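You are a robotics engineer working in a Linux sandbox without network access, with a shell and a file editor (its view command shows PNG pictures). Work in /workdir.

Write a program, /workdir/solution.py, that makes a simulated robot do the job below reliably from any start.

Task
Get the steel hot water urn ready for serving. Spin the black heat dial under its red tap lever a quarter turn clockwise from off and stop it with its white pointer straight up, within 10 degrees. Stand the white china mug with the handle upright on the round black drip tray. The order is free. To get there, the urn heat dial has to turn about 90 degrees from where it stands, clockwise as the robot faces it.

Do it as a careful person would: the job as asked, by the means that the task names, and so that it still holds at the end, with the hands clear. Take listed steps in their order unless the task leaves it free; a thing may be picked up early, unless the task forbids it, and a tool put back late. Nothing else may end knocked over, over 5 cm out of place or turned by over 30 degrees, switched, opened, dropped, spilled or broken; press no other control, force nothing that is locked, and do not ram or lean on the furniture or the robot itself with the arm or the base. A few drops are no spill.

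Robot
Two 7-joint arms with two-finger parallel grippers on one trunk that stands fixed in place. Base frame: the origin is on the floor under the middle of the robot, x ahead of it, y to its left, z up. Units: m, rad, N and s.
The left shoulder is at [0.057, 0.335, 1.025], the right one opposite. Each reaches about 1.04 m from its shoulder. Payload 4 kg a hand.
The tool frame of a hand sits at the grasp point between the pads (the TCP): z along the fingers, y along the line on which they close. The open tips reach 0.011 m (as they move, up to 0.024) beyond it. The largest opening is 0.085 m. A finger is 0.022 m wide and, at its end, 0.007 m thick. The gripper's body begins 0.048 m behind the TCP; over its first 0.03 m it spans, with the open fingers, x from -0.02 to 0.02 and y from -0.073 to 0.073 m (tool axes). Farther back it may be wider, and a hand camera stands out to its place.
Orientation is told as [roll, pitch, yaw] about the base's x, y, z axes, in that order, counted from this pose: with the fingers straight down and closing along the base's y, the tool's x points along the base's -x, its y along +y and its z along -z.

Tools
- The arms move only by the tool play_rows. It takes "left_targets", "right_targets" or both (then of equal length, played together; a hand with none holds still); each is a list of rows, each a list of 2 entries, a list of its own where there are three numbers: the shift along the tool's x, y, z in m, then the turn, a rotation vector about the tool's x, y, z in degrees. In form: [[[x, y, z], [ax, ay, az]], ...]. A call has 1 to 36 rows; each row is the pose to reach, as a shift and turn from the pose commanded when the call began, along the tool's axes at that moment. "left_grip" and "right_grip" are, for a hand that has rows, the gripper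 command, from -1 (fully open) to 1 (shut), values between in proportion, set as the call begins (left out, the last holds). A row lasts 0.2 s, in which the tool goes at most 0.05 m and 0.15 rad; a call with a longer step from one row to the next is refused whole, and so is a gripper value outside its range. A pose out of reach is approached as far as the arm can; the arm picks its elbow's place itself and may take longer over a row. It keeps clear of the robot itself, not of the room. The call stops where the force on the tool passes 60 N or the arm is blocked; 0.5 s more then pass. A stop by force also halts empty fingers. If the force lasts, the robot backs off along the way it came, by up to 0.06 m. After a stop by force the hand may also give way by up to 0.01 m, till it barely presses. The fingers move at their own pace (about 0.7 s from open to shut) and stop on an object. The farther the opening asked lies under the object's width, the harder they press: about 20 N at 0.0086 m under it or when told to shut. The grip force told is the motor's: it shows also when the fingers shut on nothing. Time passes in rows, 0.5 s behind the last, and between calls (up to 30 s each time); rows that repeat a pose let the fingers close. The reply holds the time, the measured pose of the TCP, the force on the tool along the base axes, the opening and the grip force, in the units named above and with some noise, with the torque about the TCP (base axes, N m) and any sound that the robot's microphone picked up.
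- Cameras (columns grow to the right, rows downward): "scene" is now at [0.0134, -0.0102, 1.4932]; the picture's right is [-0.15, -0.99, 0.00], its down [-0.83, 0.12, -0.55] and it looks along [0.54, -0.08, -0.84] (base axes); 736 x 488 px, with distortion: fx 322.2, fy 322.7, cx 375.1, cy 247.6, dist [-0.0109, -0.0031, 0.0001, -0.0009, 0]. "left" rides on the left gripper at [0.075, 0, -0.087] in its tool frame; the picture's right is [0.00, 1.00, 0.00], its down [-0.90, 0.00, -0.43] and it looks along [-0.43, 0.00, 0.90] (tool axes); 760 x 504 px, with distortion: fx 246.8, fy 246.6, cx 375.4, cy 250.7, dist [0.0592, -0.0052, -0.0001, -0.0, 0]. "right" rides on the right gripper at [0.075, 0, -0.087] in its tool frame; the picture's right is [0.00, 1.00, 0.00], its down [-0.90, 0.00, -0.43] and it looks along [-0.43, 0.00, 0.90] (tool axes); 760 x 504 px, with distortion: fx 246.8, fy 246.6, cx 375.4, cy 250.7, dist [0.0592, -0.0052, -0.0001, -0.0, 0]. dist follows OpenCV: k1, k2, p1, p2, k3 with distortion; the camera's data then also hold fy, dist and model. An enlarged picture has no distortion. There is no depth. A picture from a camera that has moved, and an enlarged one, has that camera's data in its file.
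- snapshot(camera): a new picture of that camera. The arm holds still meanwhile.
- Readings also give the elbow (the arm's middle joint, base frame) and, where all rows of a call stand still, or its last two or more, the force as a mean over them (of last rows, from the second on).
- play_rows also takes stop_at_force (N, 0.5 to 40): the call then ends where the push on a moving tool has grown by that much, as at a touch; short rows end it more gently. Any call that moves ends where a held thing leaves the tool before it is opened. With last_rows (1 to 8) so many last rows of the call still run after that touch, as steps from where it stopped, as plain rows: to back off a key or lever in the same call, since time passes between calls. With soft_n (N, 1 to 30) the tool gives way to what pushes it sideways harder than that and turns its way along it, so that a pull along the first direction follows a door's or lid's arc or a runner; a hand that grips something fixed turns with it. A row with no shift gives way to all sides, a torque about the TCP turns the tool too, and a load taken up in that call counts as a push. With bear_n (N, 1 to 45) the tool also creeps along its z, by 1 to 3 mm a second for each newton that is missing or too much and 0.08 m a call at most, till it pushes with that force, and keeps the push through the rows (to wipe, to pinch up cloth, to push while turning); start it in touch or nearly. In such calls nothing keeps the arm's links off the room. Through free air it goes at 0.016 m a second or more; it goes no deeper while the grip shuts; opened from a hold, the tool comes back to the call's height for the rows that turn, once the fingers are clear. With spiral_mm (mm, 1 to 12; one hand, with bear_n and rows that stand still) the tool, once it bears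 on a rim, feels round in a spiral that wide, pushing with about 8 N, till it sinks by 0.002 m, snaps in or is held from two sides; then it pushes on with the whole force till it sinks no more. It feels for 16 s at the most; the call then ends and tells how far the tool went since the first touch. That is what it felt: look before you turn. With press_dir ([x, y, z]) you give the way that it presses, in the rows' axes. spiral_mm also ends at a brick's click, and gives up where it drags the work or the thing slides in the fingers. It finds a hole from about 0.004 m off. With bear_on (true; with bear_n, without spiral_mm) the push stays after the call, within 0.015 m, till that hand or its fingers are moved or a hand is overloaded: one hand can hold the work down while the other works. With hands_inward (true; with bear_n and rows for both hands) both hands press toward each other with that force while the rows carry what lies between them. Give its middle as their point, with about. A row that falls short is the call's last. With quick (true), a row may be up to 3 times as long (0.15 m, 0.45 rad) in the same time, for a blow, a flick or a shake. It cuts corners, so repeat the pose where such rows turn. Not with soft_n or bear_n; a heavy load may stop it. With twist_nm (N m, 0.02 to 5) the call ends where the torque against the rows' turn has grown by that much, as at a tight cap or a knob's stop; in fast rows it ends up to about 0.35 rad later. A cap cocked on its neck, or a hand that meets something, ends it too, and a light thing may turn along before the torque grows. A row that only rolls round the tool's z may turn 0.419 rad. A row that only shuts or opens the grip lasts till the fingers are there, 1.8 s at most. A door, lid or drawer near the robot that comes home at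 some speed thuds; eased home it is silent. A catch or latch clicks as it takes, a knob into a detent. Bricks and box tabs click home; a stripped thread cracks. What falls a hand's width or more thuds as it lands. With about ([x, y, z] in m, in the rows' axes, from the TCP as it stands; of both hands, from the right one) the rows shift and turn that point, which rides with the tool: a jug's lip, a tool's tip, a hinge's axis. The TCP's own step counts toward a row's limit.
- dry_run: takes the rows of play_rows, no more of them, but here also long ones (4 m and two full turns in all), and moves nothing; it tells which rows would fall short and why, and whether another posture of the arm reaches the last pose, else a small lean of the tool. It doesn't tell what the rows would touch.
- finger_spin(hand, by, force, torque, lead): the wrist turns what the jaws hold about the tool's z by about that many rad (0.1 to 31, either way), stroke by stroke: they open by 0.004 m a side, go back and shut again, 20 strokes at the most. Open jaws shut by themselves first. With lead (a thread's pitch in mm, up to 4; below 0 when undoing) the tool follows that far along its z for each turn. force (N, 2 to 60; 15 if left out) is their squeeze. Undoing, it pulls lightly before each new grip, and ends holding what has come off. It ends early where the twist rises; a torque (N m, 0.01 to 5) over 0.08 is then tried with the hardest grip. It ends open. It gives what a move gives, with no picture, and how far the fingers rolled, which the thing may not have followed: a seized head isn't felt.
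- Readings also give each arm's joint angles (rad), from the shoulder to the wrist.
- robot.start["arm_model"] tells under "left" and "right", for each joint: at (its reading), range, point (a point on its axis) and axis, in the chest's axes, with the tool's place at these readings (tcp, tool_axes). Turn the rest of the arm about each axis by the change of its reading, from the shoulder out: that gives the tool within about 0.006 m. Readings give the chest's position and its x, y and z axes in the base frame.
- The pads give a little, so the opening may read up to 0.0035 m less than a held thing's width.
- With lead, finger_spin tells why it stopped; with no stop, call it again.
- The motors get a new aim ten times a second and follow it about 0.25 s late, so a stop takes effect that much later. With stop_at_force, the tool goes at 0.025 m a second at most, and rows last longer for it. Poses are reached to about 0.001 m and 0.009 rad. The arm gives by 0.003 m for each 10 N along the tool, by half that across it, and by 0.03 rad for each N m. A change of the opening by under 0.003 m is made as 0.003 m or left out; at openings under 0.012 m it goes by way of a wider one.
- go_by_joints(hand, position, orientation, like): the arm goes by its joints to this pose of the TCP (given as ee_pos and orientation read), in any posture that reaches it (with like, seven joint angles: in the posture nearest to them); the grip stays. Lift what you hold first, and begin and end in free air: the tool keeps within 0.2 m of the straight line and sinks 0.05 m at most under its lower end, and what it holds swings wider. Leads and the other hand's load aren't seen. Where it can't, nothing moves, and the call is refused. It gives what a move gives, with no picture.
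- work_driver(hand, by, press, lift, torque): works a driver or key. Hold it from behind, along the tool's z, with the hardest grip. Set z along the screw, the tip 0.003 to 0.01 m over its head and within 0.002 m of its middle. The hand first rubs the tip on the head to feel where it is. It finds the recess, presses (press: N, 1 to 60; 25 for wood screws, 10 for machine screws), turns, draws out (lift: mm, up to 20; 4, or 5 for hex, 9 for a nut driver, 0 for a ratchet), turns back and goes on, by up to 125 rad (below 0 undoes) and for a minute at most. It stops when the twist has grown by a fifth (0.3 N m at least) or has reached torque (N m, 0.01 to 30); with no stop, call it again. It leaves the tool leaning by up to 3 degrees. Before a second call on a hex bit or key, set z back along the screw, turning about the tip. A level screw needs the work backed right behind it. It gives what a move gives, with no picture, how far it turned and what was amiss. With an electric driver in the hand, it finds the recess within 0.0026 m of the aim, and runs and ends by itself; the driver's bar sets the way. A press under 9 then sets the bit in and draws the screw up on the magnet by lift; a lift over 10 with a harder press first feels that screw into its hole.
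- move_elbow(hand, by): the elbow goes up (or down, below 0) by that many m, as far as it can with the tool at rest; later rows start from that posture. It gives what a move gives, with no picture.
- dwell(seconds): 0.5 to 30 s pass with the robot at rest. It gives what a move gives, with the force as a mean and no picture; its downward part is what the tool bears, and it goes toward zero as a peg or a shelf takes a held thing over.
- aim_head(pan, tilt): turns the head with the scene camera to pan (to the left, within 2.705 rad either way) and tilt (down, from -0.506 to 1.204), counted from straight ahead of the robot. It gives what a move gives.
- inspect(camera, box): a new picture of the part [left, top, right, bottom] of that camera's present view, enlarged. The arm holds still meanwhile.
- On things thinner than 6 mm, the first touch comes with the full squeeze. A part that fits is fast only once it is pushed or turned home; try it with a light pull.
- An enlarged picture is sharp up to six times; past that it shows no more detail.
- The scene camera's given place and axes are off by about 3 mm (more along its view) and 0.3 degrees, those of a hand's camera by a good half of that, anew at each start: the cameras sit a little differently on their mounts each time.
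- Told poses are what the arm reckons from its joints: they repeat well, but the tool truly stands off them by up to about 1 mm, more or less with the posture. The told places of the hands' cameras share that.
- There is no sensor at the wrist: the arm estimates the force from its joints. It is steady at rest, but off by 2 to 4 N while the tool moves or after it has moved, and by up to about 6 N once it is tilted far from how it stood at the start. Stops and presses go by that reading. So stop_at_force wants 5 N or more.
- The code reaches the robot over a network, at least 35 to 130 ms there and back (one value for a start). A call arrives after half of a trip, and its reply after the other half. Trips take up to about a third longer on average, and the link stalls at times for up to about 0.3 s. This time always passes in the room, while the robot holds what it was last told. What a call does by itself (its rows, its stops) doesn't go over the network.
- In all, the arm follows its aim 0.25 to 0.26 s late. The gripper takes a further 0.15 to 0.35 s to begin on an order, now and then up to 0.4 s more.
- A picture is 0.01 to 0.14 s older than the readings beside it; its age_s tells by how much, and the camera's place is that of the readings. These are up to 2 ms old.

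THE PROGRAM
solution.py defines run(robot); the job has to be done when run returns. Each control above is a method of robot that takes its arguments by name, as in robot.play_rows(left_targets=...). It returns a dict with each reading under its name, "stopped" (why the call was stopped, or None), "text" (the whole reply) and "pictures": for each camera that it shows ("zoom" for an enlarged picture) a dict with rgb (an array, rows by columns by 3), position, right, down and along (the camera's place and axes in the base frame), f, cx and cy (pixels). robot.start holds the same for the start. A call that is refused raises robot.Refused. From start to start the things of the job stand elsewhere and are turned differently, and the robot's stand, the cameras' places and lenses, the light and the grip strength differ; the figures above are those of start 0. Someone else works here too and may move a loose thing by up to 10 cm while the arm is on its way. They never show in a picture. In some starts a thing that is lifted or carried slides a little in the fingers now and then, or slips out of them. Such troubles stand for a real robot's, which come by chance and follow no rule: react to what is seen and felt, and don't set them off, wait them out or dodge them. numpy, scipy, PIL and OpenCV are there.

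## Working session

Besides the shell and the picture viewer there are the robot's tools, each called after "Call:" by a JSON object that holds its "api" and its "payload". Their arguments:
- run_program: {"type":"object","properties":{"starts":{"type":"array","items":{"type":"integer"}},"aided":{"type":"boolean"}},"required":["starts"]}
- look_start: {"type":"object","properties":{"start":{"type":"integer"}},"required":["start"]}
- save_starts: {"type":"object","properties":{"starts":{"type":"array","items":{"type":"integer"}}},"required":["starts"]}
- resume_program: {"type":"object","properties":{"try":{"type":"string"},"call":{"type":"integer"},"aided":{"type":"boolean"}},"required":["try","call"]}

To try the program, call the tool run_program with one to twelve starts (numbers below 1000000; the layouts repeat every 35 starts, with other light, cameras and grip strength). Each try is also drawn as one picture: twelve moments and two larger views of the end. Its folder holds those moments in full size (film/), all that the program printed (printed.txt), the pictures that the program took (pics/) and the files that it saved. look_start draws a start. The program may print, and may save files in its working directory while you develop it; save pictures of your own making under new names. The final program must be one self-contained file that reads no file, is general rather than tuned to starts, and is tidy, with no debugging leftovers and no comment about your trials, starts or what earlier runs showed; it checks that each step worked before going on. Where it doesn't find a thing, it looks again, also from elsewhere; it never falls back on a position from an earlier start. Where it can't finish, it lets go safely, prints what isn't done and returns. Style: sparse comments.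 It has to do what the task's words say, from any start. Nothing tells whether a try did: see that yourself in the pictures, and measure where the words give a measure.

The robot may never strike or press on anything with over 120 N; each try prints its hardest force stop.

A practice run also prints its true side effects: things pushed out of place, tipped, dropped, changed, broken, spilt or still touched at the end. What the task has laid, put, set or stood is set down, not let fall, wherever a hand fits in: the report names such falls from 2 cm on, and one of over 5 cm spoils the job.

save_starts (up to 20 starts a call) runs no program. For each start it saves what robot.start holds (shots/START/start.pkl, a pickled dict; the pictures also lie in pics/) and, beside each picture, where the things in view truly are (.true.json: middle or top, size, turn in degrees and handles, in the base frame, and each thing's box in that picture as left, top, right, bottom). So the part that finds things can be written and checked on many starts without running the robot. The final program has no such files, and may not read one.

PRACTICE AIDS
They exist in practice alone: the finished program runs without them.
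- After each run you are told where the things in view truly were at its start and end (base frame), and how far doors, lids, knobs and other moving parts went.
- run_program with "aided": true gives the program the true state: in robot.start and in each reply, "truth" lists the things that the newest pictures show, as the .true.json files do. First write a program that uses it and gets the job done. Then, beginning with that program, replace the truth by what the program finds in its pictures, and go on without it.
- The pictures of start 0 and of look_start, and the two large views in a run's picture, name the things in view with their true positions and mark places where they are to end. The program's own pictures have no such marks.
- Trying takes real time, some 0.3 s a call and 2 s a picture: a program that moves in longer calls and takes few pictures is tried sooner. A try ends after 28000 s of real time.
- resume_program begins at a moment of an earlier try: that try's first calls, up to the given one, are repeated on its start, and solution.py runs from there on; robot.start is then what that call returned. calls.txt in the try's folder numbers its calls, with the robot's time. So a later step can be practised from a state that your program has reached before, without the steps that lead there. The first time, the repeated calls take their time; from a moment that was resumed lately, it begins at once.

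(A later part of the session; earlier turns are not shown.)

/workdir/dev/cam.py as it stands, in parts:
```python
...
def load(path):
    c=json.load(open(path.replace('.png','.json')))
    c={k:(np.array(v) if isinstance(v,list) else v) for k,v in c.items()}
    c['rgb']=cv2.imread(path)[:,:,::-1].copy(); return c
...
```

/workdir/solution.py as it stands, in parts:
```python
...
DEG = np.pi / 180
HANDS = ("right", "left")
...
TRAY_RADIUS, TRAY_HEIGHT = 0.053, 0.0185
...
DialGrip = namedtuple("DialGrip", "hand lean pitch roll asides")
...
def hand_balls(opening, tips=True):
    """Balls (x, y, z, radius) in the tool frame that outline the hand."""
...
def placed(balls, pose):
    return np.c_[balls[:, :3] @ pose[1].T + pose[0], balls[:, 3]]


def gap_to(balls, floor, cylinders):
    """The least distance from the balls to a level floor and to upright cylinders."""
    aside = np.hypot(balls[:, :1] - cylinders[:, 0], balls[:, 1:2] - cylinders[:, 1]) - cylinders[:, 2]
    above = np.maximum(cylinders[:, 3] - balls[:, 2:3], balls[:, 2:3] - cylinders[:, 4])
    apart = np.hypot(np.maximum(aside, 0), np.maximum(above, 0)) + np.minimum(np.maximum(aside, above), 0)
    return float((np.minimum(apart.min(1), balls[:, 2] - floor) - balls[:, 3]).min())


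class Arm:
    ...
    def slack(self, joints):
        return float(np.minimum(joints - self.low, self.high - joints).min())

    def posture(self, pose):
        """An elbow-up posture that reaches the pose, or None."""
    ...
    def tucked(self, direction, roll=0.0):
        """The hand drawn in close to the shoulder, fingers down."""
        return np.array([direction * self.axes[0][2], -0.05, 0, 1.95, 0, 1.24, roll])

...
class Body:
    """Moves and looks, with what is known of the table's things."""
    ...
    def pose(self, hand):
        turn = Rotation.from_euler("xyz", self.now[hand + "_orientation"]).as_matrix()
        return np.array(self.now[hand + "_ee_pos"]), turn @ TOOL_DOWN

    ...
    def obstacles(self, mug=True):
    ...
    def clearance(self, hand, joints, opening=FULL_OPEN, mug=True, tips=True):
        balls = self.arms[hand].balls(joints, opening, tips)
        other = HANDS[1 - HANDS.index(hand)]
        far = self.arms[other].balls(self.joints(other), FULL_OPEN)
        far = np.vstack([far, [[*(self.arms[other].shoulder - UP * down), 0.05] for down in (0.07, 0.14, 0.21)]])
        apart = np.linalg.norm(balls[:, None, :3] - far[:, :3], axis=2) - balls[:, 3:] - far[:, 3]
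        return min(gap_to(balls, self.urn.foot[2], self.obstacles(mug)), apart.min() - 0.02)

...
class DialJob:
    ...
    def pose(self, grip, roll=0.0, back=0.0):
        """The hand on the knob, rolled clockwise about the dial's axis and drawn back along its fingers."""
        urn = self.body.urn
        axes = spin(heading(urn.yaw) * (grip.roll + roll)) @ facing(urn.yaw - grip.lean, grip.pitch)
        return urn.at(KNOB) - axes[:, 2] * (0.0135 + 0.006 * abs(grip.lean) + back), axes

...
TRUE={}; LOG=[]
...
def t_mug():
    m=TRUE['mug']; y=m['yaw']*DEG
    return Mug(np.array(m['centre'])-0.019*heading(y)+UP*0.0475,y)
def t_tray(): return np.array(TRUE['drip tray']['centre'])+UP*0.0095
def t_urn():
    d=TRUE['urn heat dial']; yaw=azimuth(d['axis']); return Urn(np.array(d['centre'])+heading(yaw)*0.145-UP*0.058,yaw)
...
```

```bash
cd /workdir && cut -c1-330 runs/009_start1/printed.txt | head -80; python - <<'EOF'
import pickle
L=pickle.load(open('runs/009_start1/log.pkl','rb'))
for e in L: print(e['n'],e['args'].get('camera'),e['truth']['urn heat dial']['centre'],e['truth']['urn heat dial']['axis'],e['truth']['urn heat dial']['now'],'urn heat dial' in e['seen'])
EOF
```

```text
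1 play_rows right 1.4 4 [0.3377, -0.4489, 1.0245] [0.12, 0.005, 0.536, 1.929, -0.002, 1.206, -2.723] F [0.9, -1.3, 0.3] w 0.0852 0.1 []
2 go_by_joints right 5.9 0 [0.1082, -0.6025, 1.0339] [-1.326, -0.051, 0.07, 1.951, 0.003, 1.243, -1.51] F [1.9, -0.1, 0.5] w 0.0852 0.0 []
3 play_rows left 7.9 7 [0.2598, 0.1069, 1.025] [0.745, 0.016, -0.091, 1.916, 0.0, 1.21, 2.307] F [-0.9, 0.1, 1.0] w 0.0852 0.1 []
4 go_by_joints left 14.0 0 [0.1082, 0.6024, 1.0338] [-1.3, -0.054, 0.101, 1.955, 0.0, 1.237, 1.504] F [1.9, 0.5, 1.5] w 0.0852 0.0 []
5 snapshot {'camera': 'scene'} dial 0.0 mug [0.549, -0.255, 0.757] 0 tray [0.35, -0.43, 0.719]
6 aim_head right 15.5 0 [0.1082, -0.603, 1.0338] [-1.325, -0.051, 0.072, 1.95, 0.003, 1.243, -1.51] F [1.0, 0.4, 0.5] w 0.0852 0.0 []
7 snapshot {'camera': 'scene'} dial 0.0 mug [0.549, -0.255, 0.757] 0 tray [0.35, -0.43, 0.719]
8 inspect {'camera': 'scene', 'box': [264, 143, 417, 296]} dial 0.0 mug [0.549, -0.255, 0.757] 0 tray [0.35, -0.43, 0.719]
9 inspect {'camera': 'scene', 'box': [218, 185, 424, 391]} dial 0.0 mug [0.549, -0.255, 0.757] 0 tray [0.35, -0.43, 0.719]
10 inspect {'camera': 'scene', 'box': [219, 275, 311, 367]} dial 0.0 mug [0.549, -0.255, 0.757] 0 tray [0.35, -0.43, 0.719]
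DialGrip(hand='left', lean=0.29670597283903605, pitch=0.4537856055185257, roll=-0.5235987755982988, asides=(0.06, 0.0, 0.03))
11 go_by_joints left 25.0 0 [0.2704, 0.1498, 1.0336] [0.616, -0.047, -0.084, 1.948, -0.003, 1.239, 0.003] F [1.0, 2.8, 0.8] w 0.0852 0.0 []
12 go_by_joints left 31.3 0 [0.4027, -0.4437, 0.8084] [1.295, 1.218, -0.012, 1.316, -0.679, -0.714, 0.08] F [-0.3, -0.9, 1.5] w 0.0852 0.1 []
13 inspect {'camera': 'left', 'box': [364, 183, 500, 318]} dial 0.0 mug [0.549, -0.255, 0.757] 0 tray [0.35, -0.43, 0.719]
14 play_rows left 32.8 4 [0.3762, -0.4977, 0.8083] [1.377, 1.292, 0.021, 1.093, -0.908, -0.623, 0.276] F [0.6, 0.3, 0.1] w 0.0852 0.1 []
15 inspect {'camera': 'left', 'box': [293, 175, 445, 326]} dial 0.0 mug [0.549, -0.255, 0.757] 0 tray [0.35, -0.43, 0.719]
16 play_rows left 34.6 5 [0.4013, -0.5199, 0.7812] [1.3, 1.426, -0.044, 0.955, -0.665, -0.668, -0.021] F [1.1, 0.2, 1.8] w 0.0413 0.0 []
17 play_rows left 37.1 11 [0.4184, -0.5434, 0.7726] [1.292, 1.506, -0.03, 0.764, -0.75, -0.572, 0.08] F [0.4, 1.0, 1.4] w 0.0413 0.4 ["stopped in row 10 (left hand): the force on the tool changed by as much as was asked; the commanded pose now lies on the row's line, as far along as t"]
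18 play_rows left 39.5 6 [0.4167, -0.5444, 0.7732] [1.292, 1.504, -0.03, 0.77, -0.733, -0.574, 0.066] F [-1.5, -0.6, 2.3] w 0.0281 19.6 []
19 play_rows left 40.7 3 [0.4166, -0.5444, 0.7732] [1.292, 1.506, -0.03, 0.768, -0.737, -0.574, 0.072] F [-1.8, 3.6, 2.5] w 0.0281 20.5 []
20 play_rows left 43.6 11 [0.4155, -0.5465, 0.7764] [1.318, 1.499, -0.089, 0.588, -1.429, -0.527, 1.127] F [-1.3, 3.1, 1.7] w 0.0283 21.1 []
21 play_rows left 46.5 6 [0.4155, -0.5464, 0.7764] [1.318, 1.496, -0.086, 0.593, -1.424, -0.524, 1.119] F [1.5, 1.6, 0.8] w 0.0408 0.1 []
22 inspect {'camera': 'left', 'box': [307, 223, 441, 357]} dial 22.5 mug [0.549, -0.255, 0.757] 0 tray [0.35, -0.43, 0.719]
23 play_rows left 49.2 10 [0.4194, -0.5469, 0.7717] [1.311, 1.524, 0.009, 0.724, -0.82, -0.56, 0.108] F [-4.5, 8.6, 3.6] w 0.042 2.1 []
24 play_rows left 51.4 6 [0.4165, -0.5463, 0.7713] [1.311, 1.518, 0.009, 0.738, -0.803, -0.56, 0.091] F [-7.5, 12.2, 4.5] w 0.0283 20.3 []
25 play_rows left 52.5 3 [0.4165, -0.5463, 0.7713] [1.312, 1.518, 0.009, 0.737, -0.805, -0.56, 0.093] F [-7.2, 13.4, 4.6] w 0.0283 20.4 []
26 play_rows left 55.3 11 [0.4156, -0.5482, 0.7729] [1.33, 1.529, -0.091, 0.536, -1.457, -0.557, 1.15] F [-7.4, 15.1, 3.3] w 0.0283 20.5 []
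27 play_rows left 57.9 6 [0.4156, -0.5482, 0.7729] [1.33, 1.527, -0.087, 0.541, -1.452, -0.557, 1.14] F [0.8, 0.7, 1.1] w 0.0413 0.2 []
28 inspect {'camera': 'left', 'box': [306, 220, 443, 357]} dial 40.5 mug [0.549, -0.255, 0.757] 0 tray [0.35, -0.43, 0.719]
29 play_rows left 60.5 10 [0.4219, -0.5488, 0.7703] [1.304, 1.524, 0.021, 0.721, -0.792, -0.531, 0.084] F [-3.5, 8.1, 1.3] w 0.0437 2.8 []
30 play_rows left 63.2 6 [0.4166, -0.5477, 0.7714] [1.311, 1.515, 0.019, 0.737, -0.799, -0.541, 0.086] F [-8.9, 15.4, 3.5] w 0.0283 20.3 []
31 play_rows left 64.3 3 [0.417, -0.5492, 0.7715] [1.312, 1.52, 0.019, 0.724, -0.819, -0.536, 0.105] F [-6.6, 13.3, 2.5] w 0.0281 20.3 []
32 play_rows left 66.7 9 [0.4163, -0.5517, 0.773] [1.328, 1.513, -0.012, 0.597, -1.351, -0.48, 0.888] F [-6.0, 12.8, 0.6] w 0.0281 20.5 []
33 play_rows left 69.3 6 [0.4162, -0.5517, 0.7729] [1.33, 1.511, -0.012, 0.6, -1.346, -0.48, 0.881] F [1.6, -0.8, -0.3] w 0.0408 0.1 []
34 inspect {'camera': 'left', 'box': [304, 223, 443, 362]} dial 48.1 mug [0.549, -0.255, 0.757] 0 tray [0.35, -0.43, 0.719]
35 play_rows left 71.6 8 [0.4187, -0.551, 0.7739] [1.323, 1.527, 0.051, 0.703, -0.855, -0.532, 0.117] F [-7.8, 14.4, 3.0] w 0.0425 3.2 []
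36 play_rows left 73.8 6 [0.4172, -0.5514, 0.7734] [1.319, 1.525, 0.051, 0.716, -0.815, -0.531, 0.077] F [-9.8, 20.1, 4.0] w 0.0281 19.6 []
37 play_rows left 76.6 11 [0.4166, -0.5546, 0.7754] [1.328, 1.527, -0.049, 0.534, -1.466, -0.504, 1.112] F [-9.6, 17.5, 0.7] w 0.0276 20.5 []
38 play_rows left 79.1 6 [0.4164, -0.5545, 0.7755] [1.33, 1.525, -0.045, 0.539, -1.459, -0.506, 1.101] F [0.4, 2.5, -1.5] w 0.0415 0.0 []
39 inspect {'camera': 'left', 'box': [300, 229, 439, 367]} dial 66.0 mug [0.549, -0.255, 0.757] 0 tray [0.35, -0.43, 0.719]
40 play_rows left 81.8 10 [0.4242, -0.5531, 0.7728] [1.318, 1.534, 0.07, 0.688, -0.84, -0.506, 0.086] F [-4.5, 5.2, 1.3] w 0.0437 2.2 []
41 play_rows left 84.0 6 [0.4181, -0.5521, 0.7753] [1.325, 1.522, 0.068, 0.712, -0.84, -0.513, 0.082] F [-10.1, 16.6, 5.2] w 0.0276 20.0 []
42 play_rows left 85.1 3 [0.4183, -0.5533, 0.7753] [1.326, 1.525, 0.068, 0.698, -0.864, -0.511, 0.108] F [-6.8, 15.1, 2.9] w 0.0276 20.2 []
43 play_rows left 88.1 12 [0.4165, -0.5572, 0.7782] [1.326, 1.557, -0.12, 0.436, -1.574, -0.557, 1.344] F [-9.2, 17.8, 2.5] w 0.0276 20.0 []
44 play_rows left 91.1 6 [0.4163, -0.5572, 0.7783] [1.328, 1.553, -0.115, 0.445, -1.566, -0.557, 1.328] F [-1.3, 0.4, -0.1] w 0.0413 0.0 []
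45 inspect {'camera': 'left', 'box': [305, 233, 441, 370]} dial 85.5 mug [0.549, -0.255, 0.757] 0 tray [0.35, -0.43, 0.719]
46 play_rows left 94.2 11 [0.4226, -0.5566, 0.7741] [1.328, 1.543, 0.094, 0.663, -0.883, -0.494, 0.108] F [-1.8, 6.7, 3.8] w 0.0432 1.7 []
47 play_rows left 96.3 6 [0.4179, -0.5542, 0.7751] [1.332, 1.531, 0.093, 0.696, -0.841, -0.51, 0.061] F [-8.3, 21.0, 7.4] w 0.0276 21.0 []
48 play_rows left 97.5 3 [0.4181, -0.5555, 0.7752] [1.333, 1.534, 0.093, 0.686, -0.86, -0.508, 0.08] F [-6.2, 16.3, 6.0] w 0.0276 20.4 []
49 play_rows left 99.1 5 [0.418, -0.5565, 0.7757] [1.342, 1.529, 0.098, 0.656, -1.016, -0.473, 0.286] F [-7.5, 14.2, 5.2] w 0.0276 20.5 []
50 play_rows left 101.7 6 [0.4177, -0.5564, 0.7757] [1.342, 1.527, 0.099, 0.661, -1.011, -0.475, 0.279] F [-0.9, -0.2, 0.2] w 0.0413 0.0 []
51 inspect {'camera': 'left', 'box': [304, 234, 442, 372]} dial 84.1 mug [0.549, -0.255, 0.757] 0 tray [0.35, -0.43, 0.719]
52 play_rows left 103.2 4 [0.4171, -0.5591, 0.7711] [1.332, 1.545, 0.093, 0.658, -0.892, -0.483, 0.115] F [-4.8, 6.7, 2.1] w 0.042 0.9 []
53 play_rows left 105.5 6 [0.4164, -0.5584, 0.77] [1.33, 1.541, 0.091, 0.668, -0.871, -0.48, 0.091] F [-6.0, 8.0, 2.2] w 0.0276 19.9 []
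54 play_rows left 107.3 6 [0.4165, -0.5586, 0.7707] [1.34, 1.532, 0.101, 0.639, -1.061, -0.443, 0.354] F [-5.4, 8.6, 2.1] w 0.0276 20.5 []
55 play_rows left 109.9 6 [0.4162, -0.5585, 0.7709] [1.342, 1.532, 0.103, 0.644, -1.054, -0.445, 0.346] F [-1.4, 0.5, 0.5] w 0.0415 0.0 []
56 inspect {'camera': 'left', 'box': [301, 225, 443, 368]} dial 89.9 mug [0.549, -0.255, 0.757] 0 tray [0.35, -0.43, 0.719]
57 play_rows left 111.5 5 [0.3986, -0.5349, 0.7817] [1.367, 1.433, 0.099, 0.864, -0.883, -0.525, 0.148] F [1.0, -0.2, 0.0] w 0.0415 0.0 []
58 play_rows left 112.7 3 [0.3953, -0.5317, 0.7815] [1.37, 1.424, 0.096, 0.888, -0.869, -0.539, 0.131] F [0.9, -0.6, 1.0] w 0.0415 0.1 []
59 play_rows left 114.1 4 [0.3857, -0.4805, 0.8086] [1.401, 1.267, 0.112, 1.168, -0.857, -0.604, 0.141] F [-0.6, 1.3, -0.3] w 0.0415 0.1 []
60 inspect {'camera': 'left', 'box': [361, 210, 445, 293]} dial 89.9 mug [0.549, -0.255, 0.757] 0 tray [0.35, -0.43, 0.719]
61 go_by_joints left 120.5 0 [0.2708, 0.1506, 1.034] [0.731, -0.051, 0.033, 1.951, -0.002, 1.241, 0.0] F [-0.4, -1.1, 0.1] w 0.0415 0.0 []
62 go_by_joints left 126.4 0 [0.1088, 0.6024, 1.0339] [-1.215, -0.056, 0.175, 1.955, 0.009, 1.239, 1.489] F [-0.7, 1.1, -0.3] w 0.0415 0.0 []
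63 inspect {'camera': 'scene', 'box': [222, 184, 427, 390]} dial 89.9 mug [0.549, -0.255, 0.757] 0 tray [0.35, -0.43, 0.719]
64 inspect {'camera': 'scene', 'box': [219, 275, 311, 367]} dial 89.9 mug [0.549, -0.255, 0.757] 0 tray [0.35, -0.43, 0.719]
MugGrip(hand='left', yaw=-0.906306213960886, tilt=0.4363323129985824, side=1)
65 go_by_joints left 132.4 0 [0.2709, 0.1507, 1.0343] [0.663, -0.049, -0.033, 1.948, -0.003, 1.243, 0.009] F [-1.0, 1.7, -0.2] w 0.0415 0.1 []
66 go_by_joints left 135.3 0 [0.5069, -0.2335, 0.9144] [0.887, 0.796, -0.017, 1.18, 0.01, 0.735, 0.005] F [-1.2, 2.0, 2.1] w 0.0415 0.1 []
67 play_rows left 137.8 6 [0.5075, -0.2327, 0.9145] [0.885, 0.796, -0.019, 1.182, 0.01, 0.731, 0.007] F [-0.7, 1.5, 1.9] w 0.0852 0.2 []
68 snapshot {'camera': 'left'} dial 89.9 mug [0.549, -0.255, 0.757] 0 tray [0.35, -0.43, 0.719]
69 play_rows left 139.6 5 [0.5022, -0.2886, 0.8512] [0.958, 0.96, 0.007, 1.052, 0.019, 0.691, -0.061] F [-0.4, 0.9, 1.2] w 0.0425 0.1 []
70 snapshot {'camera': 'left'} dial 89.9 mug [0.505, -0.281, 0.757] 0 tray [0.35, -0.43, 0.719]
71 play_rows left 141.3 5 [0.5017, -0.288, 0.8834] [0.958, 0.923, 0.005, 1.021, 0.021, 0.759, -0.059] F [-0.2, 1.4, 0.2] w 0.0425 0.0 []
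72 play_rows left 142.8 5 [0.5074, -0.233, 0.9146] [0.895, 0.792, -0.01, 1.19, 0.023, 0.719, -0.012] F [-1.1, 1.1, 0.7] w 0.0852 0.0 []
73 snapshot {'camera': 'left'} dial 89.9 mug [0.505, -0.281, 0.757] 0 tray [0.35, -0.43, 0.719]
74 play_rows left 144.4 4 [0.4653, -0.2574, 0.9152] [0.944, 0.782, -0.037, 1.208, 0.03, 0.719, -0.007] F [0.4, 1.3, -0.6] w 0.0852 0.0 []
75 snapshot {'camera': 'left'} dial 89.9 mug [0.505, -0.281, 0.757] 0 tray [0.35, -0.43, 0.719]
76 play_rows left 146.1 5 [0.4574, -0.3116, 0.8503] [1.019, 0.949, -0.007, 1.079, 0.04, 0.677, -0.075] F [0.9, 1.8, 1.6] w 0.042 0.0 []
77 snapshot {'camera': 'left'} dial 89.9 mug [0.505, -0.281, 0.757] 0 tray [0.35, -0.43, 0.719]
78 play_rows left 149.4 13 [0.4567, -0.3122, 0.7989] [1.021, 1.016, -0.005, 1.114, 0.042, 0.576, -0.08] F [-0.9, 0.0, 1.8] w 0.042 0.0 []
5 scene [0.431, -0.559, 0.768] [0.91, -0.42, 0.0] 0.0 True
7 scene [0.431, -0.559, 0.768] [0.91, -0.42, 0.0] 0.0 True
8 scene [0.431, -0.559, 0.768] [0.91, -0.42, 0.0] 0.0 True
9 scene [0.431, -0.559, 0.768] [0.91, -0.42, 0.0] 0.0 True
10 scene [0.431, -0.559, 0.768] [0.91, -0.42, 0.0] 0.0 True
13 left [0.431, -0.559, 0.768] [0.91, -0.42, 0.0] 0.0 True
15 left [0.431, -0.559, 0.768] [0.91, -0.42, 0.0] 0.0 True
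22 left [0.431, -0.559, 0.768] [0.91, -0.42, 0.0] 22.5 True
28 left [0.431, -0.559, 0.768] [0.91, -0.42, 0.0] 40.5 True
34 left [0.431, -0.564, 0.768] [0.91, -0.41, 0.0] 48.1 True
39 left [0.431, -0.567, 0.768] [0.92, -0.4, 0.0] 66.0 True
45 left [0.431, -0.569, 0.768] [0.92, -0.39, 0.0] 85.5 True
51 left [0.432, -0.571, 0.768] [0.92, -0.38, 0.0] 84.1 True
56 left [0.432, -0.571, 0.768] [0.92, -0.38, 0.0] 89.9 True
60 left [0.432, -0.571, 0.768] [0.92, -0.38, 0.0] 89.9 True
63 scene [0.432, -0.571, 0.768] [0.92, -0.38, 0.0] 89.9 True
64 scene [0.432, -0.571, 0.768] [0.92, -0.38, 0.0] 89.9 True
68 left [0.432, -0.571, 0.768] [0.92, -0.38, 0.0] 89.9 True
70 left [0.432, -0.571, 0.768] [0.92, -0.38, 0.0] 89.9 True
73 left [0.432, -0.571, 0.768] [0.92, -0.38, 0.0] 89.9 True
75 left [0.432, -0.571, 0.768] [0.92, -0.38, 0.0] 89.9 True
77 left [0.432, -0.571, 0.768] [0.92, -0.38, 0.0] 89.9 True
79 left [0.432, -0.571, 0.768] [0.92, -0.38, 0.0] 89.9 True
81 left [0.432, -0.571, 0.768] [0.92, -0.38, 0.0] 89.9 True
83 left [0.432, -0.571, 0.768] [0.92, -0.38, 0.0] 89.9 True
85 left [0.432, -0.571, 0.768] [0.92, -0.38, 0.0] 89.9 True
91 scene [0.432, -0.571, 0.768] [0.92, -0.38, 0.0] 89.9 True
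92 scene [0.432, -0.571, 0.768] [0.92, -0.38, 0.0] 89.9 True
```

```bash
cd /workdir && cut -c1-300 runs/009_start0/printed.txt | head -50
```

```text
1 play_rows right 2.1 8 [0.3395, -0.2282, 1.0248] [-0.473, 0.042, -0.836, 1.906, 0.033, 1.206, 2.772] F [-0.4, 1.8, -1.1] w 0.0853 0.1 []
2 go_by_joints right 6.5 0 [0.1079, -0.6026, 1.0343] [-1.269, -0.054, 0.127, 1.953, 0.003, 1.243, 1.499] F [0.2, -0.4, 0.2] w 0.0853 0.0 []
3 play_rows left 8.5 7 [0.3567, 0.3146, 1.0244] [-1.052, 0.077, -1.15, 1.902, 0.075, 1.208, 3.018] F [0.9, 1.4, 1.2] w 0.0853 0.1 []
4 go_by_joints left 13.6 0 [0.108, 0.6025, 1.0337] [-1.356, -0.052, 0.042, 1.953, 0.003, 1.239, 1.499] F [3.4, 0.8, 0.8] w 0.0853 0.1 []
5 snapshot {'camera': 'scene'} dial 0.0 mug [0.664, 0.295, 0.757] 0 tray [0.622, 0.014, 0.719]
6 aim_head right 14.9 0 [0.1083, -0.6026, 1.0343] [-1.267, -0.054, 0.127, 1.951, 0.005, 1.243, 1.499] F [0.7, 0.8, 0.2] w 0.0853 0.1 []
7 snapshot {'camera': 'scene'} dial 0.0 mug [0.664, 0.295, 0.757] 0 tray [0.622, 0.014, 0.719]
8 inspect {'camera': 'scene', 'box': [286, 155, 434, 303]} dial 0.0 mug [0.664, 0.295, 0.757] 0 tray [0.622, 0.014, 0.719]
9 inspect {'camera': 'scene', 'box': [235, 193, 437, 396]} dial 0.0 mug [0.664, 0.295, 0.757] 0 tray [0.622, 0.014, 0.719]
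10 inspect {'camera': 'scene', 'box': [222, 266, 308, 352]} dial 0.0 mug [0.664, 0.295, 0.757] 0 tray [0.622, 0.014, 0.719]
DialGrip(hand='right', lean=0.0, pitch=0.29670597283903605, roll=-0.20943951023931956, asides=(0.03, -0.03, 0.0))
11 go_by_joints right 20.6 0 [0.3276, -0.2582, 1.0342] [0.201, -0.047, -0.054, 1.946, -0.003, 1.243, 0.0] F [-0.5, -0.3, -1.2] w 0.0853 0.0 []
12 go_by_joints right 28.3 0 [0.6846, -0.0197, 0.8047] [0.552, 1.115, 0.014, 1.939, -0.201, -1.183, 0.003] F [1.2, 2.5, 0.9] w 0.0853 0.0 []
13 inspect {'camera': 'right', 'box': [336, 177, 490, 330]} dial 0.0 mug [0.664, 0.295, 0.757] 0 tray [0.622, 0.014, 0.719]
14 play_rows right 29.7 4 [0.7047, -0.075, 0.8043] [0.436, 1.122, 0.054, 1.963, -0.052, -1.218, -0.047] F [1.2, 2.5, 1.0] w 0.0853 0.2 []
15 inspect {'camera': 'right', 'box': [260, 178, 414, 331]} dial 0.0 mug [0.664, 0.295, 0.757] 0 tray [0.622, 0.014, 0.719]
16 play_rows right 31.4 5 [0.7258, -0.034, 0.7815] [0.586, 1.19, 0.115, 1.808, -0.237, -1.112, 0.148] F [0.9, 2.7, 0.4] w 0.0464 0.0 []
17 play_rows right 34.1 11 [0.7578, -0.0237, 0.7714] [0.572, 1.229, 0.12, 1.682, -0.234, -1.026, 0.161] F [0.4, 2.1, 1.7] w 0.046 0.0 []
18 play_rows right 36.5 6 [0.7571, -0.0227, 0.7724] [0.571, 1.225, 0.119, 1.684, -0.229, -1.026, 0.159] F [-0.6, 3.8, 1.5] w 0.0296 20.0 []
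19 play_rows right 39.2 11 [0.7578, -0.0242, 0.7725] [0.384, 1.225, -0.042, 1.693, 0.002, -1.058, -0.15] F [-0.5, 4.0, 1.1] w 0.0296 19.7 []
20 play_rows right 41.5 6 [0.7581, -0.0254, 0.7728] [0.387, 1.225, -0.042, 1.693, -0.012, -1.058, -0.147] F [0.9, 2.5, 1.6] w 0.046 0.0 []
21 inspect {'camera': 'right', 'box': [305, 230, 446, 372]} dial 22.2 mug [0.664, 0.295, 0.757] 0 tray [0.622, 0.014, 0.719]
22 play_rows right 44.1 10 [0.7575, -0.024, 0.7722] [0.567, 1.225, 0.115, 1.684, -0.229, -1.026, 0.157] F [-0.2, 2.0, 1.6] w 0.046 0.0 []
23 play_rows right 46.3 6 [0.7571, -0.0229, 0.7721] [0.567, 1.23, 0.117, 1.684, -0.225, -1.038, 0.155] F [-0.9, 4.7, 2.0] w 0.0296 19.4 []
24 play_rows right 47.4 3 [0.7571, -0.0229, 0.7721] [0.569, 1.232, 0.117, 1.684, -0.227, -1.04, 0.157] F [0.4, 4.3, 3.4] w 0.0296 19.0 []
25 play_rows right 50.2 11 [0.7578, -0.0242, 0.7721] [0.384, 1.227, -0.045, 1.693, -0.005, -1.059, -0.15] F [2.5, 1.5, 2.9] w 0.0296 19.3 []
26 play_rows right 52.3 6 [0.7585, -0.0243, 0.7719] [0.384, 1.229, -0.045, 1.689, -0.005, -1.058, -0.152] F [2.3, 2.4, 2.1] w 0.046 0.0 []
27 inspect {'camera': 'right', 'box': [304, 230, 446, 373]} dial 44.6 mug [0.664, 0.295, 0.757] 0 tray [0.622, 0.014, 0.719]
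28 play_rows right 54.9 10 [0.7564, -0.023, 0.7716] [0.574, 1.23, 0.117, 1.684, -0.244, -1.033, 0.168] F [0.5, 2.7, 1.1] w 0.046 0.2 []
29 play_rows right 57.2 6 [0.7564, -0.0232, 0.7717] [0.574, 1.23, 0.117, 1.684, -0.246, -1.033, 0.168] F [1.0, 3.4, 2.2] w 0.0296 19.6 []
30 play_rows right 60.0 11 [0.7569, -0.0245, 0.7718] [0.389, 1.23, -0.045, 1.695, -0.019, -1.066, -0.145] F [2.2, 2.6, 0.5] w 0.0296 19.7 []
31 play_rows right 62.3 6 [0.7569, -0.0245, 0.7718] [0.389, 1.23, -0.045, 1.695, -0.019, -1.066, -0.145] F [1.9, 2.5, 0.5] w 0.046 0.0 []
32 inspect {'camera': 'right', 'box': [305, 228, 445, 369]} dial 67.5 mug [0.664, 0.295, 0.757] 0 tray [0.622, 0.014, 0.719]
33 play_rows right 64.9 10 [0.758, -0.0228, 0.7717] [0.567, 1.227, 0.115, 1.681, -0.23, -1.023, 0.164] F [0.5, 2.1, 0.9] w 0.046 0.1 []
34 play_rows right 67.1 6 [0.7577, -0.0226, 0.7718] [0.569, 1.227, 0.115, 1.681, -0.23, -1.025, 0.164] F [0.5, 2.6, 0.8] w 0.0296 20.0 []
35 play_rows right 69.8 11 [0.7584, -0.0241, 0.7721] [0.382, 1.227, -0.047, 1.691, -0.005, -1.056, -0.145] F [0.7, 2.6, 2.5] w 0.0296 20.3 []
36 play_rows right 72.0 6 [0.7584, -0.024, 0.7721] [0.382, 1.227, -0.047, 1.691, -0.005, -1.056, -0.145] F [0.8, 2.8, 2.2] w 0.046 0.1 []
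37 inspect {'camera': 'right', 'box': [304, 230, 446, 373]} dial 90.0 mug [0.664, 0.295, 0.757] 0 tray [0.622, 0.014, 0.719]
38 play_rows right 73.6 5 [0.7271, -0.0373, 0.7818] [0.379, 1.19, -0.051, 1.819, -0.005, -1.147, -0.143] F [0.0, 2.3, 0.5] w 0.046 0.1 []
39 play_rows right 75.1 5 [0.6945, -0.0458, 0.8044] [0.48, 1.119, 0.005, 1.951, -0.138, -1.203, 0.003] F [1.2, 1.7, 1.2] w 0.046 0.1 []
40 inspect {'camera': 'right', 'box': [330, 210, 420, 299]} dial 90.0 mug [0.664, 0.295, 0.757] 0 tray [0.622, 0.014, 0.719]
41 go_by_joints right 83.0 0 [0.3036, -0.1982, 1.0342] [0.471, -0.051, -0.017, 1.95, -0.003, 1.241, 0.0] F [0.0, 0.2, 0.7] w 0.046 0.1 []
42 go_by_joints right 88.3 0 [0.1087, -0.6023, 1.0339] [-1.283, -0.054, 0.113, 1.955, 0.003, 1.239, 1.494] F [1.0, 0.1, -0.8] w 0.046 0.1 []
43 inspect {'camera': 'scene', 'box': [234, 193, 437, 396]} dial 90.0 mug [0.664, 0.295, 0.757] 0 tray [0.622, 0.014, 0.719]
44 inspect {'camera': 'scene', 'box': [222, 266, 308, 352]} dial 90.0 mug [0.664, 0.295, 0.757] 0 tray [0.622, 0.014, 0.719]
MugGrip(hand='left', yaw=-0.04308502020644232, tilt=0.2617993877991494, side=-1)
45 go_by_joints left 93.8 0 [0.3364, 0.3165, 1.0342] [0.012, -0.052, -0.035, 1.951, 0.003, 1.239, -0.005] F [3.5, 2.2, 0.9] w 0.0853 0.1 []
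46 go_by_joints left 96.2 0 [0.6523, 0.3088, 0.9138] [0.023, 0.611, -0.014, 1.482, 0.005, 0.789, 0.007] F [1.2, 1.0, -0.1] w 0.0853 0.0 []
47 snapshot {'camera': 'left'} dial 90.0 mug [0.664, 0.295, 0.757] 0 tray [0.622, 0.014, 0.719]
48 play_rows left 97.8 5 [0.677, 0.3471, 0.8517] [-0.059, 0.74, -0.03, 1.463, -0.007, 0.679, 0.089] F [1.1, 0.5, 1.7] w 0.0416 0.0 []
```

```bash
cd /workdir && cat > dev/t5.py <<'EOF'
import sys,pickle,json,time; sys.path.insert(0,'.')
import solution as S, numpy as np
from solution import *
np.set_printoptions(precision=3,suppress=True,linewidth=200)
class Fake: pass
s=int(sys.argv[1])
st=pickle.load(open(f'shots/{s}/start.pkl','rb')); S.TRUE.clear()
for c in ('scene','left','right'):
    for t in json.load(open(f'shots/{s}/pics/000_{c}.true.json'))['things']: S.TRUE[t['name']]=t
f=Fake(); f.start=st; b=Body(f); b.now=dict(st)
for h in HANDS: b.now[h+'_joint angles']=b.arms[h].tucked(1.4*b.arms[h].outward,1.5)
b.urn=t_urn(); b.mug=t_mug(); b.tray=t_tray()
d=DialJob(b)
balls, things, floor = hand_balls(0.046, tips=False), b.obstacles(), b.urn.foot[2] + TRAY_HEIGHT
for hand in HANDS:
  print(hand)
  for pitch in range(14,47,4):
    row=[]
    for roll in range(-80,41,10):
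        grip=DialGrip(hand,0,pitch*DEG,roll*DEG,None); pose=d.pose(grip)
        gap=gap_to(placed(balls,pose),floor,things)
        arm=b.arms[hand]; q=arm.posture(pose)
        row.append('%3d/%4s/%3s'%(gap*1000,'-' if q is None else '%.2f'%arm.slack(q),'-' if q is None else '%d'%(1000*b.clearance(hand,q,0.046,tips=False))))
    print(pitch,' '.join(row))
print(list(range(-80,41,10)))
EOF
python dev/t5.py 1
```

```text
right
14 -24/0.05/ -6 -19/   -/  - -13/   -/  -  -5/   -/  -   2/   -/  -   6/   -/  -   7/   -/  -   9/   -/  -  12/   -/  -   9/   -/  -   7/   -/  -   6/   -/  -   2/   -/  -
18 -23/0.05/ -5 -17/   -/  - -10/   -/  -  -2/   -/  -   5/   -/  -  13/   -/  -  15/   -/  -  17/   -/  -  17/   -/  -  17/   -/  -  15/   -/  -  13/   -/  -   5/   -/  -
22 -22/0.11/ -4 -15/0.05/ -1  -7/   -/  -   0/   -/  -   7/   -/  -  15/   -/  -  22/   -/  -  11/   -/  -   9/   -/  -  11/   -/  -  22/   -/  -  15/   -/  -   7/   -/  -
26 -21/0.13/ -3 -14/0.06/  0  -5/   -/  -   2/   -/  -  10/   -/  -  18/   -/  -  19/   -/  -   4/   -/  -   2/   -/  -   4/   -/  -  19/   -/  -  18/   -/  -  10/   -/  -
30 -20/0.16/ -2 -12/0.08/ -1  -2/   -/  -   2/   -/  -   8/   -/  -  16/   -/  -  16/   -/  -   1/   -/  -  -3/   -/  -   1/   -/  -  16/   -/  -  16/   -/  -   8/0.06/  8
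34 -19/0.19/ -1 -10/0.10/ -1   0/   -/  -   0/   -/  -   5/   -/  -  12/   -/  -  11/   -/  -   0/   -/  -  -9/   -/  -   0/   -/  -  11/   -/  -  12/   -/  -   5/0.07/  5
38 -18/0.10/  0  -8/0.15/  0   0/0.07/  0   0/   -/  -   3/   -/  -   7/   -/  -   6/   -/  -   0/   -/  - -19/   -/  -   0/   -/  -   6/   -/  -   7/   -/  -   3/0.10/  3
42 -18/0.28/  0  -7/0.19/  1  -1/0.10/ -1  -2/   -/  -   1/   -/  -   3/   -/  -   1/   -/  -  -1/   -/  - -19/   -/  -  -1/   -/  -   1/   -/  -   3/0.06/  3   1/0.16/  1
46 -17/0.32/  1  -5/0.23/  3  -1/0.15/ -1  -3/0.06/ -3  -1/   -/  -   0/   -/  -  -3/   -/  -  -1/   -/  - -10/   -/  -  -1/   -/  -  -3/   -/  -   0/0.12/  0  -1/0.20/ -1
left
14 -24/   -/  - -19/   -/  - -13/   -/  -  -5/   -/  -   2/   -/  -   6/   -/  -   7/   -/  -   9/   -/  -  12/   -/  -   9/   -/  -   7/   -/  -   6/   -/  -   2/   -/  -
18 -23/0.31/ -5 -17/0.34/ -1 -10/0.33/ -1  -2/0.26/ -1   5/   -/  -  13/   -/  -  15/   -/  -  17/   -/  -  17/   -/  -  17/   -/  -  15/   -/  -  13/   -/  -   5/   -/  -
22 -22/0.47/ -4 -15/0.50/ -1  -7/0.49/ -3   0/0.43/  1   7/0.32/  8  15/   -/  -  22/   -/  -  11/   -/  -   9/   -/  -  11/   -/  -  22/   -/  -  15/   -/  -   7/   -/  -
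26 -21/0.51/ -3 -14/0.56/  0  -5/0.59/ -3   2/0.54/  4  10/0.44/ 10  18/0.25/ 12  19/   -/  -   4/   -/  -   2/   -/  -   4/   -/  -  19/   -/  -  18/   -/  -  10/   -/  -
30 -20/0.54/ -2 -12/0.60/ -1  -2/0.64/ -1   2/0.62/  2   8/0.51/  8  16/0.33/ 16  16/   -/  -   1/   -/  -  -3/   -/  -   1/   -/  -  16/   -/  -  16/   -/  -   8/   -/  -
34 -19/0.56/ -1 -10/0.63/ -1   0/0.68/  0   0/0.67/  0   5/0.56/  5  12/0.37/ 12  11/   -/  -   0/   -/  -  -9/   -/  -   0/   -/  -  11/   -/  -  12/   -/  -   5/   -/  -
38 -18/0.57/  0  -8/0.64/  0   0/0.70/  0   0/0.70/  0   3/0.59/  3   7/0.38/  7   6/   -/  -   0/   -/  - -19/   -/  -   0/   -/  -   6/   -/  -   7/   -/  -   3/   -/  -
42 -18/0.58/  0  -7/0.65/  1  -1/0.72/ -1  -2/0.72/ -2   1/0.61/  1   3/0.39/  3   1/   -/  -  -1/   -/  - -19/   -/  -  -1/   -/  -   1/   -/  -   3/   -/  -   1/   -/  -
46 -17/0.57/  1  -5/0.65/  3  -1/0.73/ -1  -3/0.71/ -3  -1/0.59/ -1   0/0.34/  0  -3/   -/  -  -1/   -/  - -10/   -/  -  -1/   -/  -  -3/   -/  -   0/   -/  -  -1/   -/  -
[-80, -70, -60, -50, -40, -30, -20, -10, 0, 10, 20, 30, 40]
```

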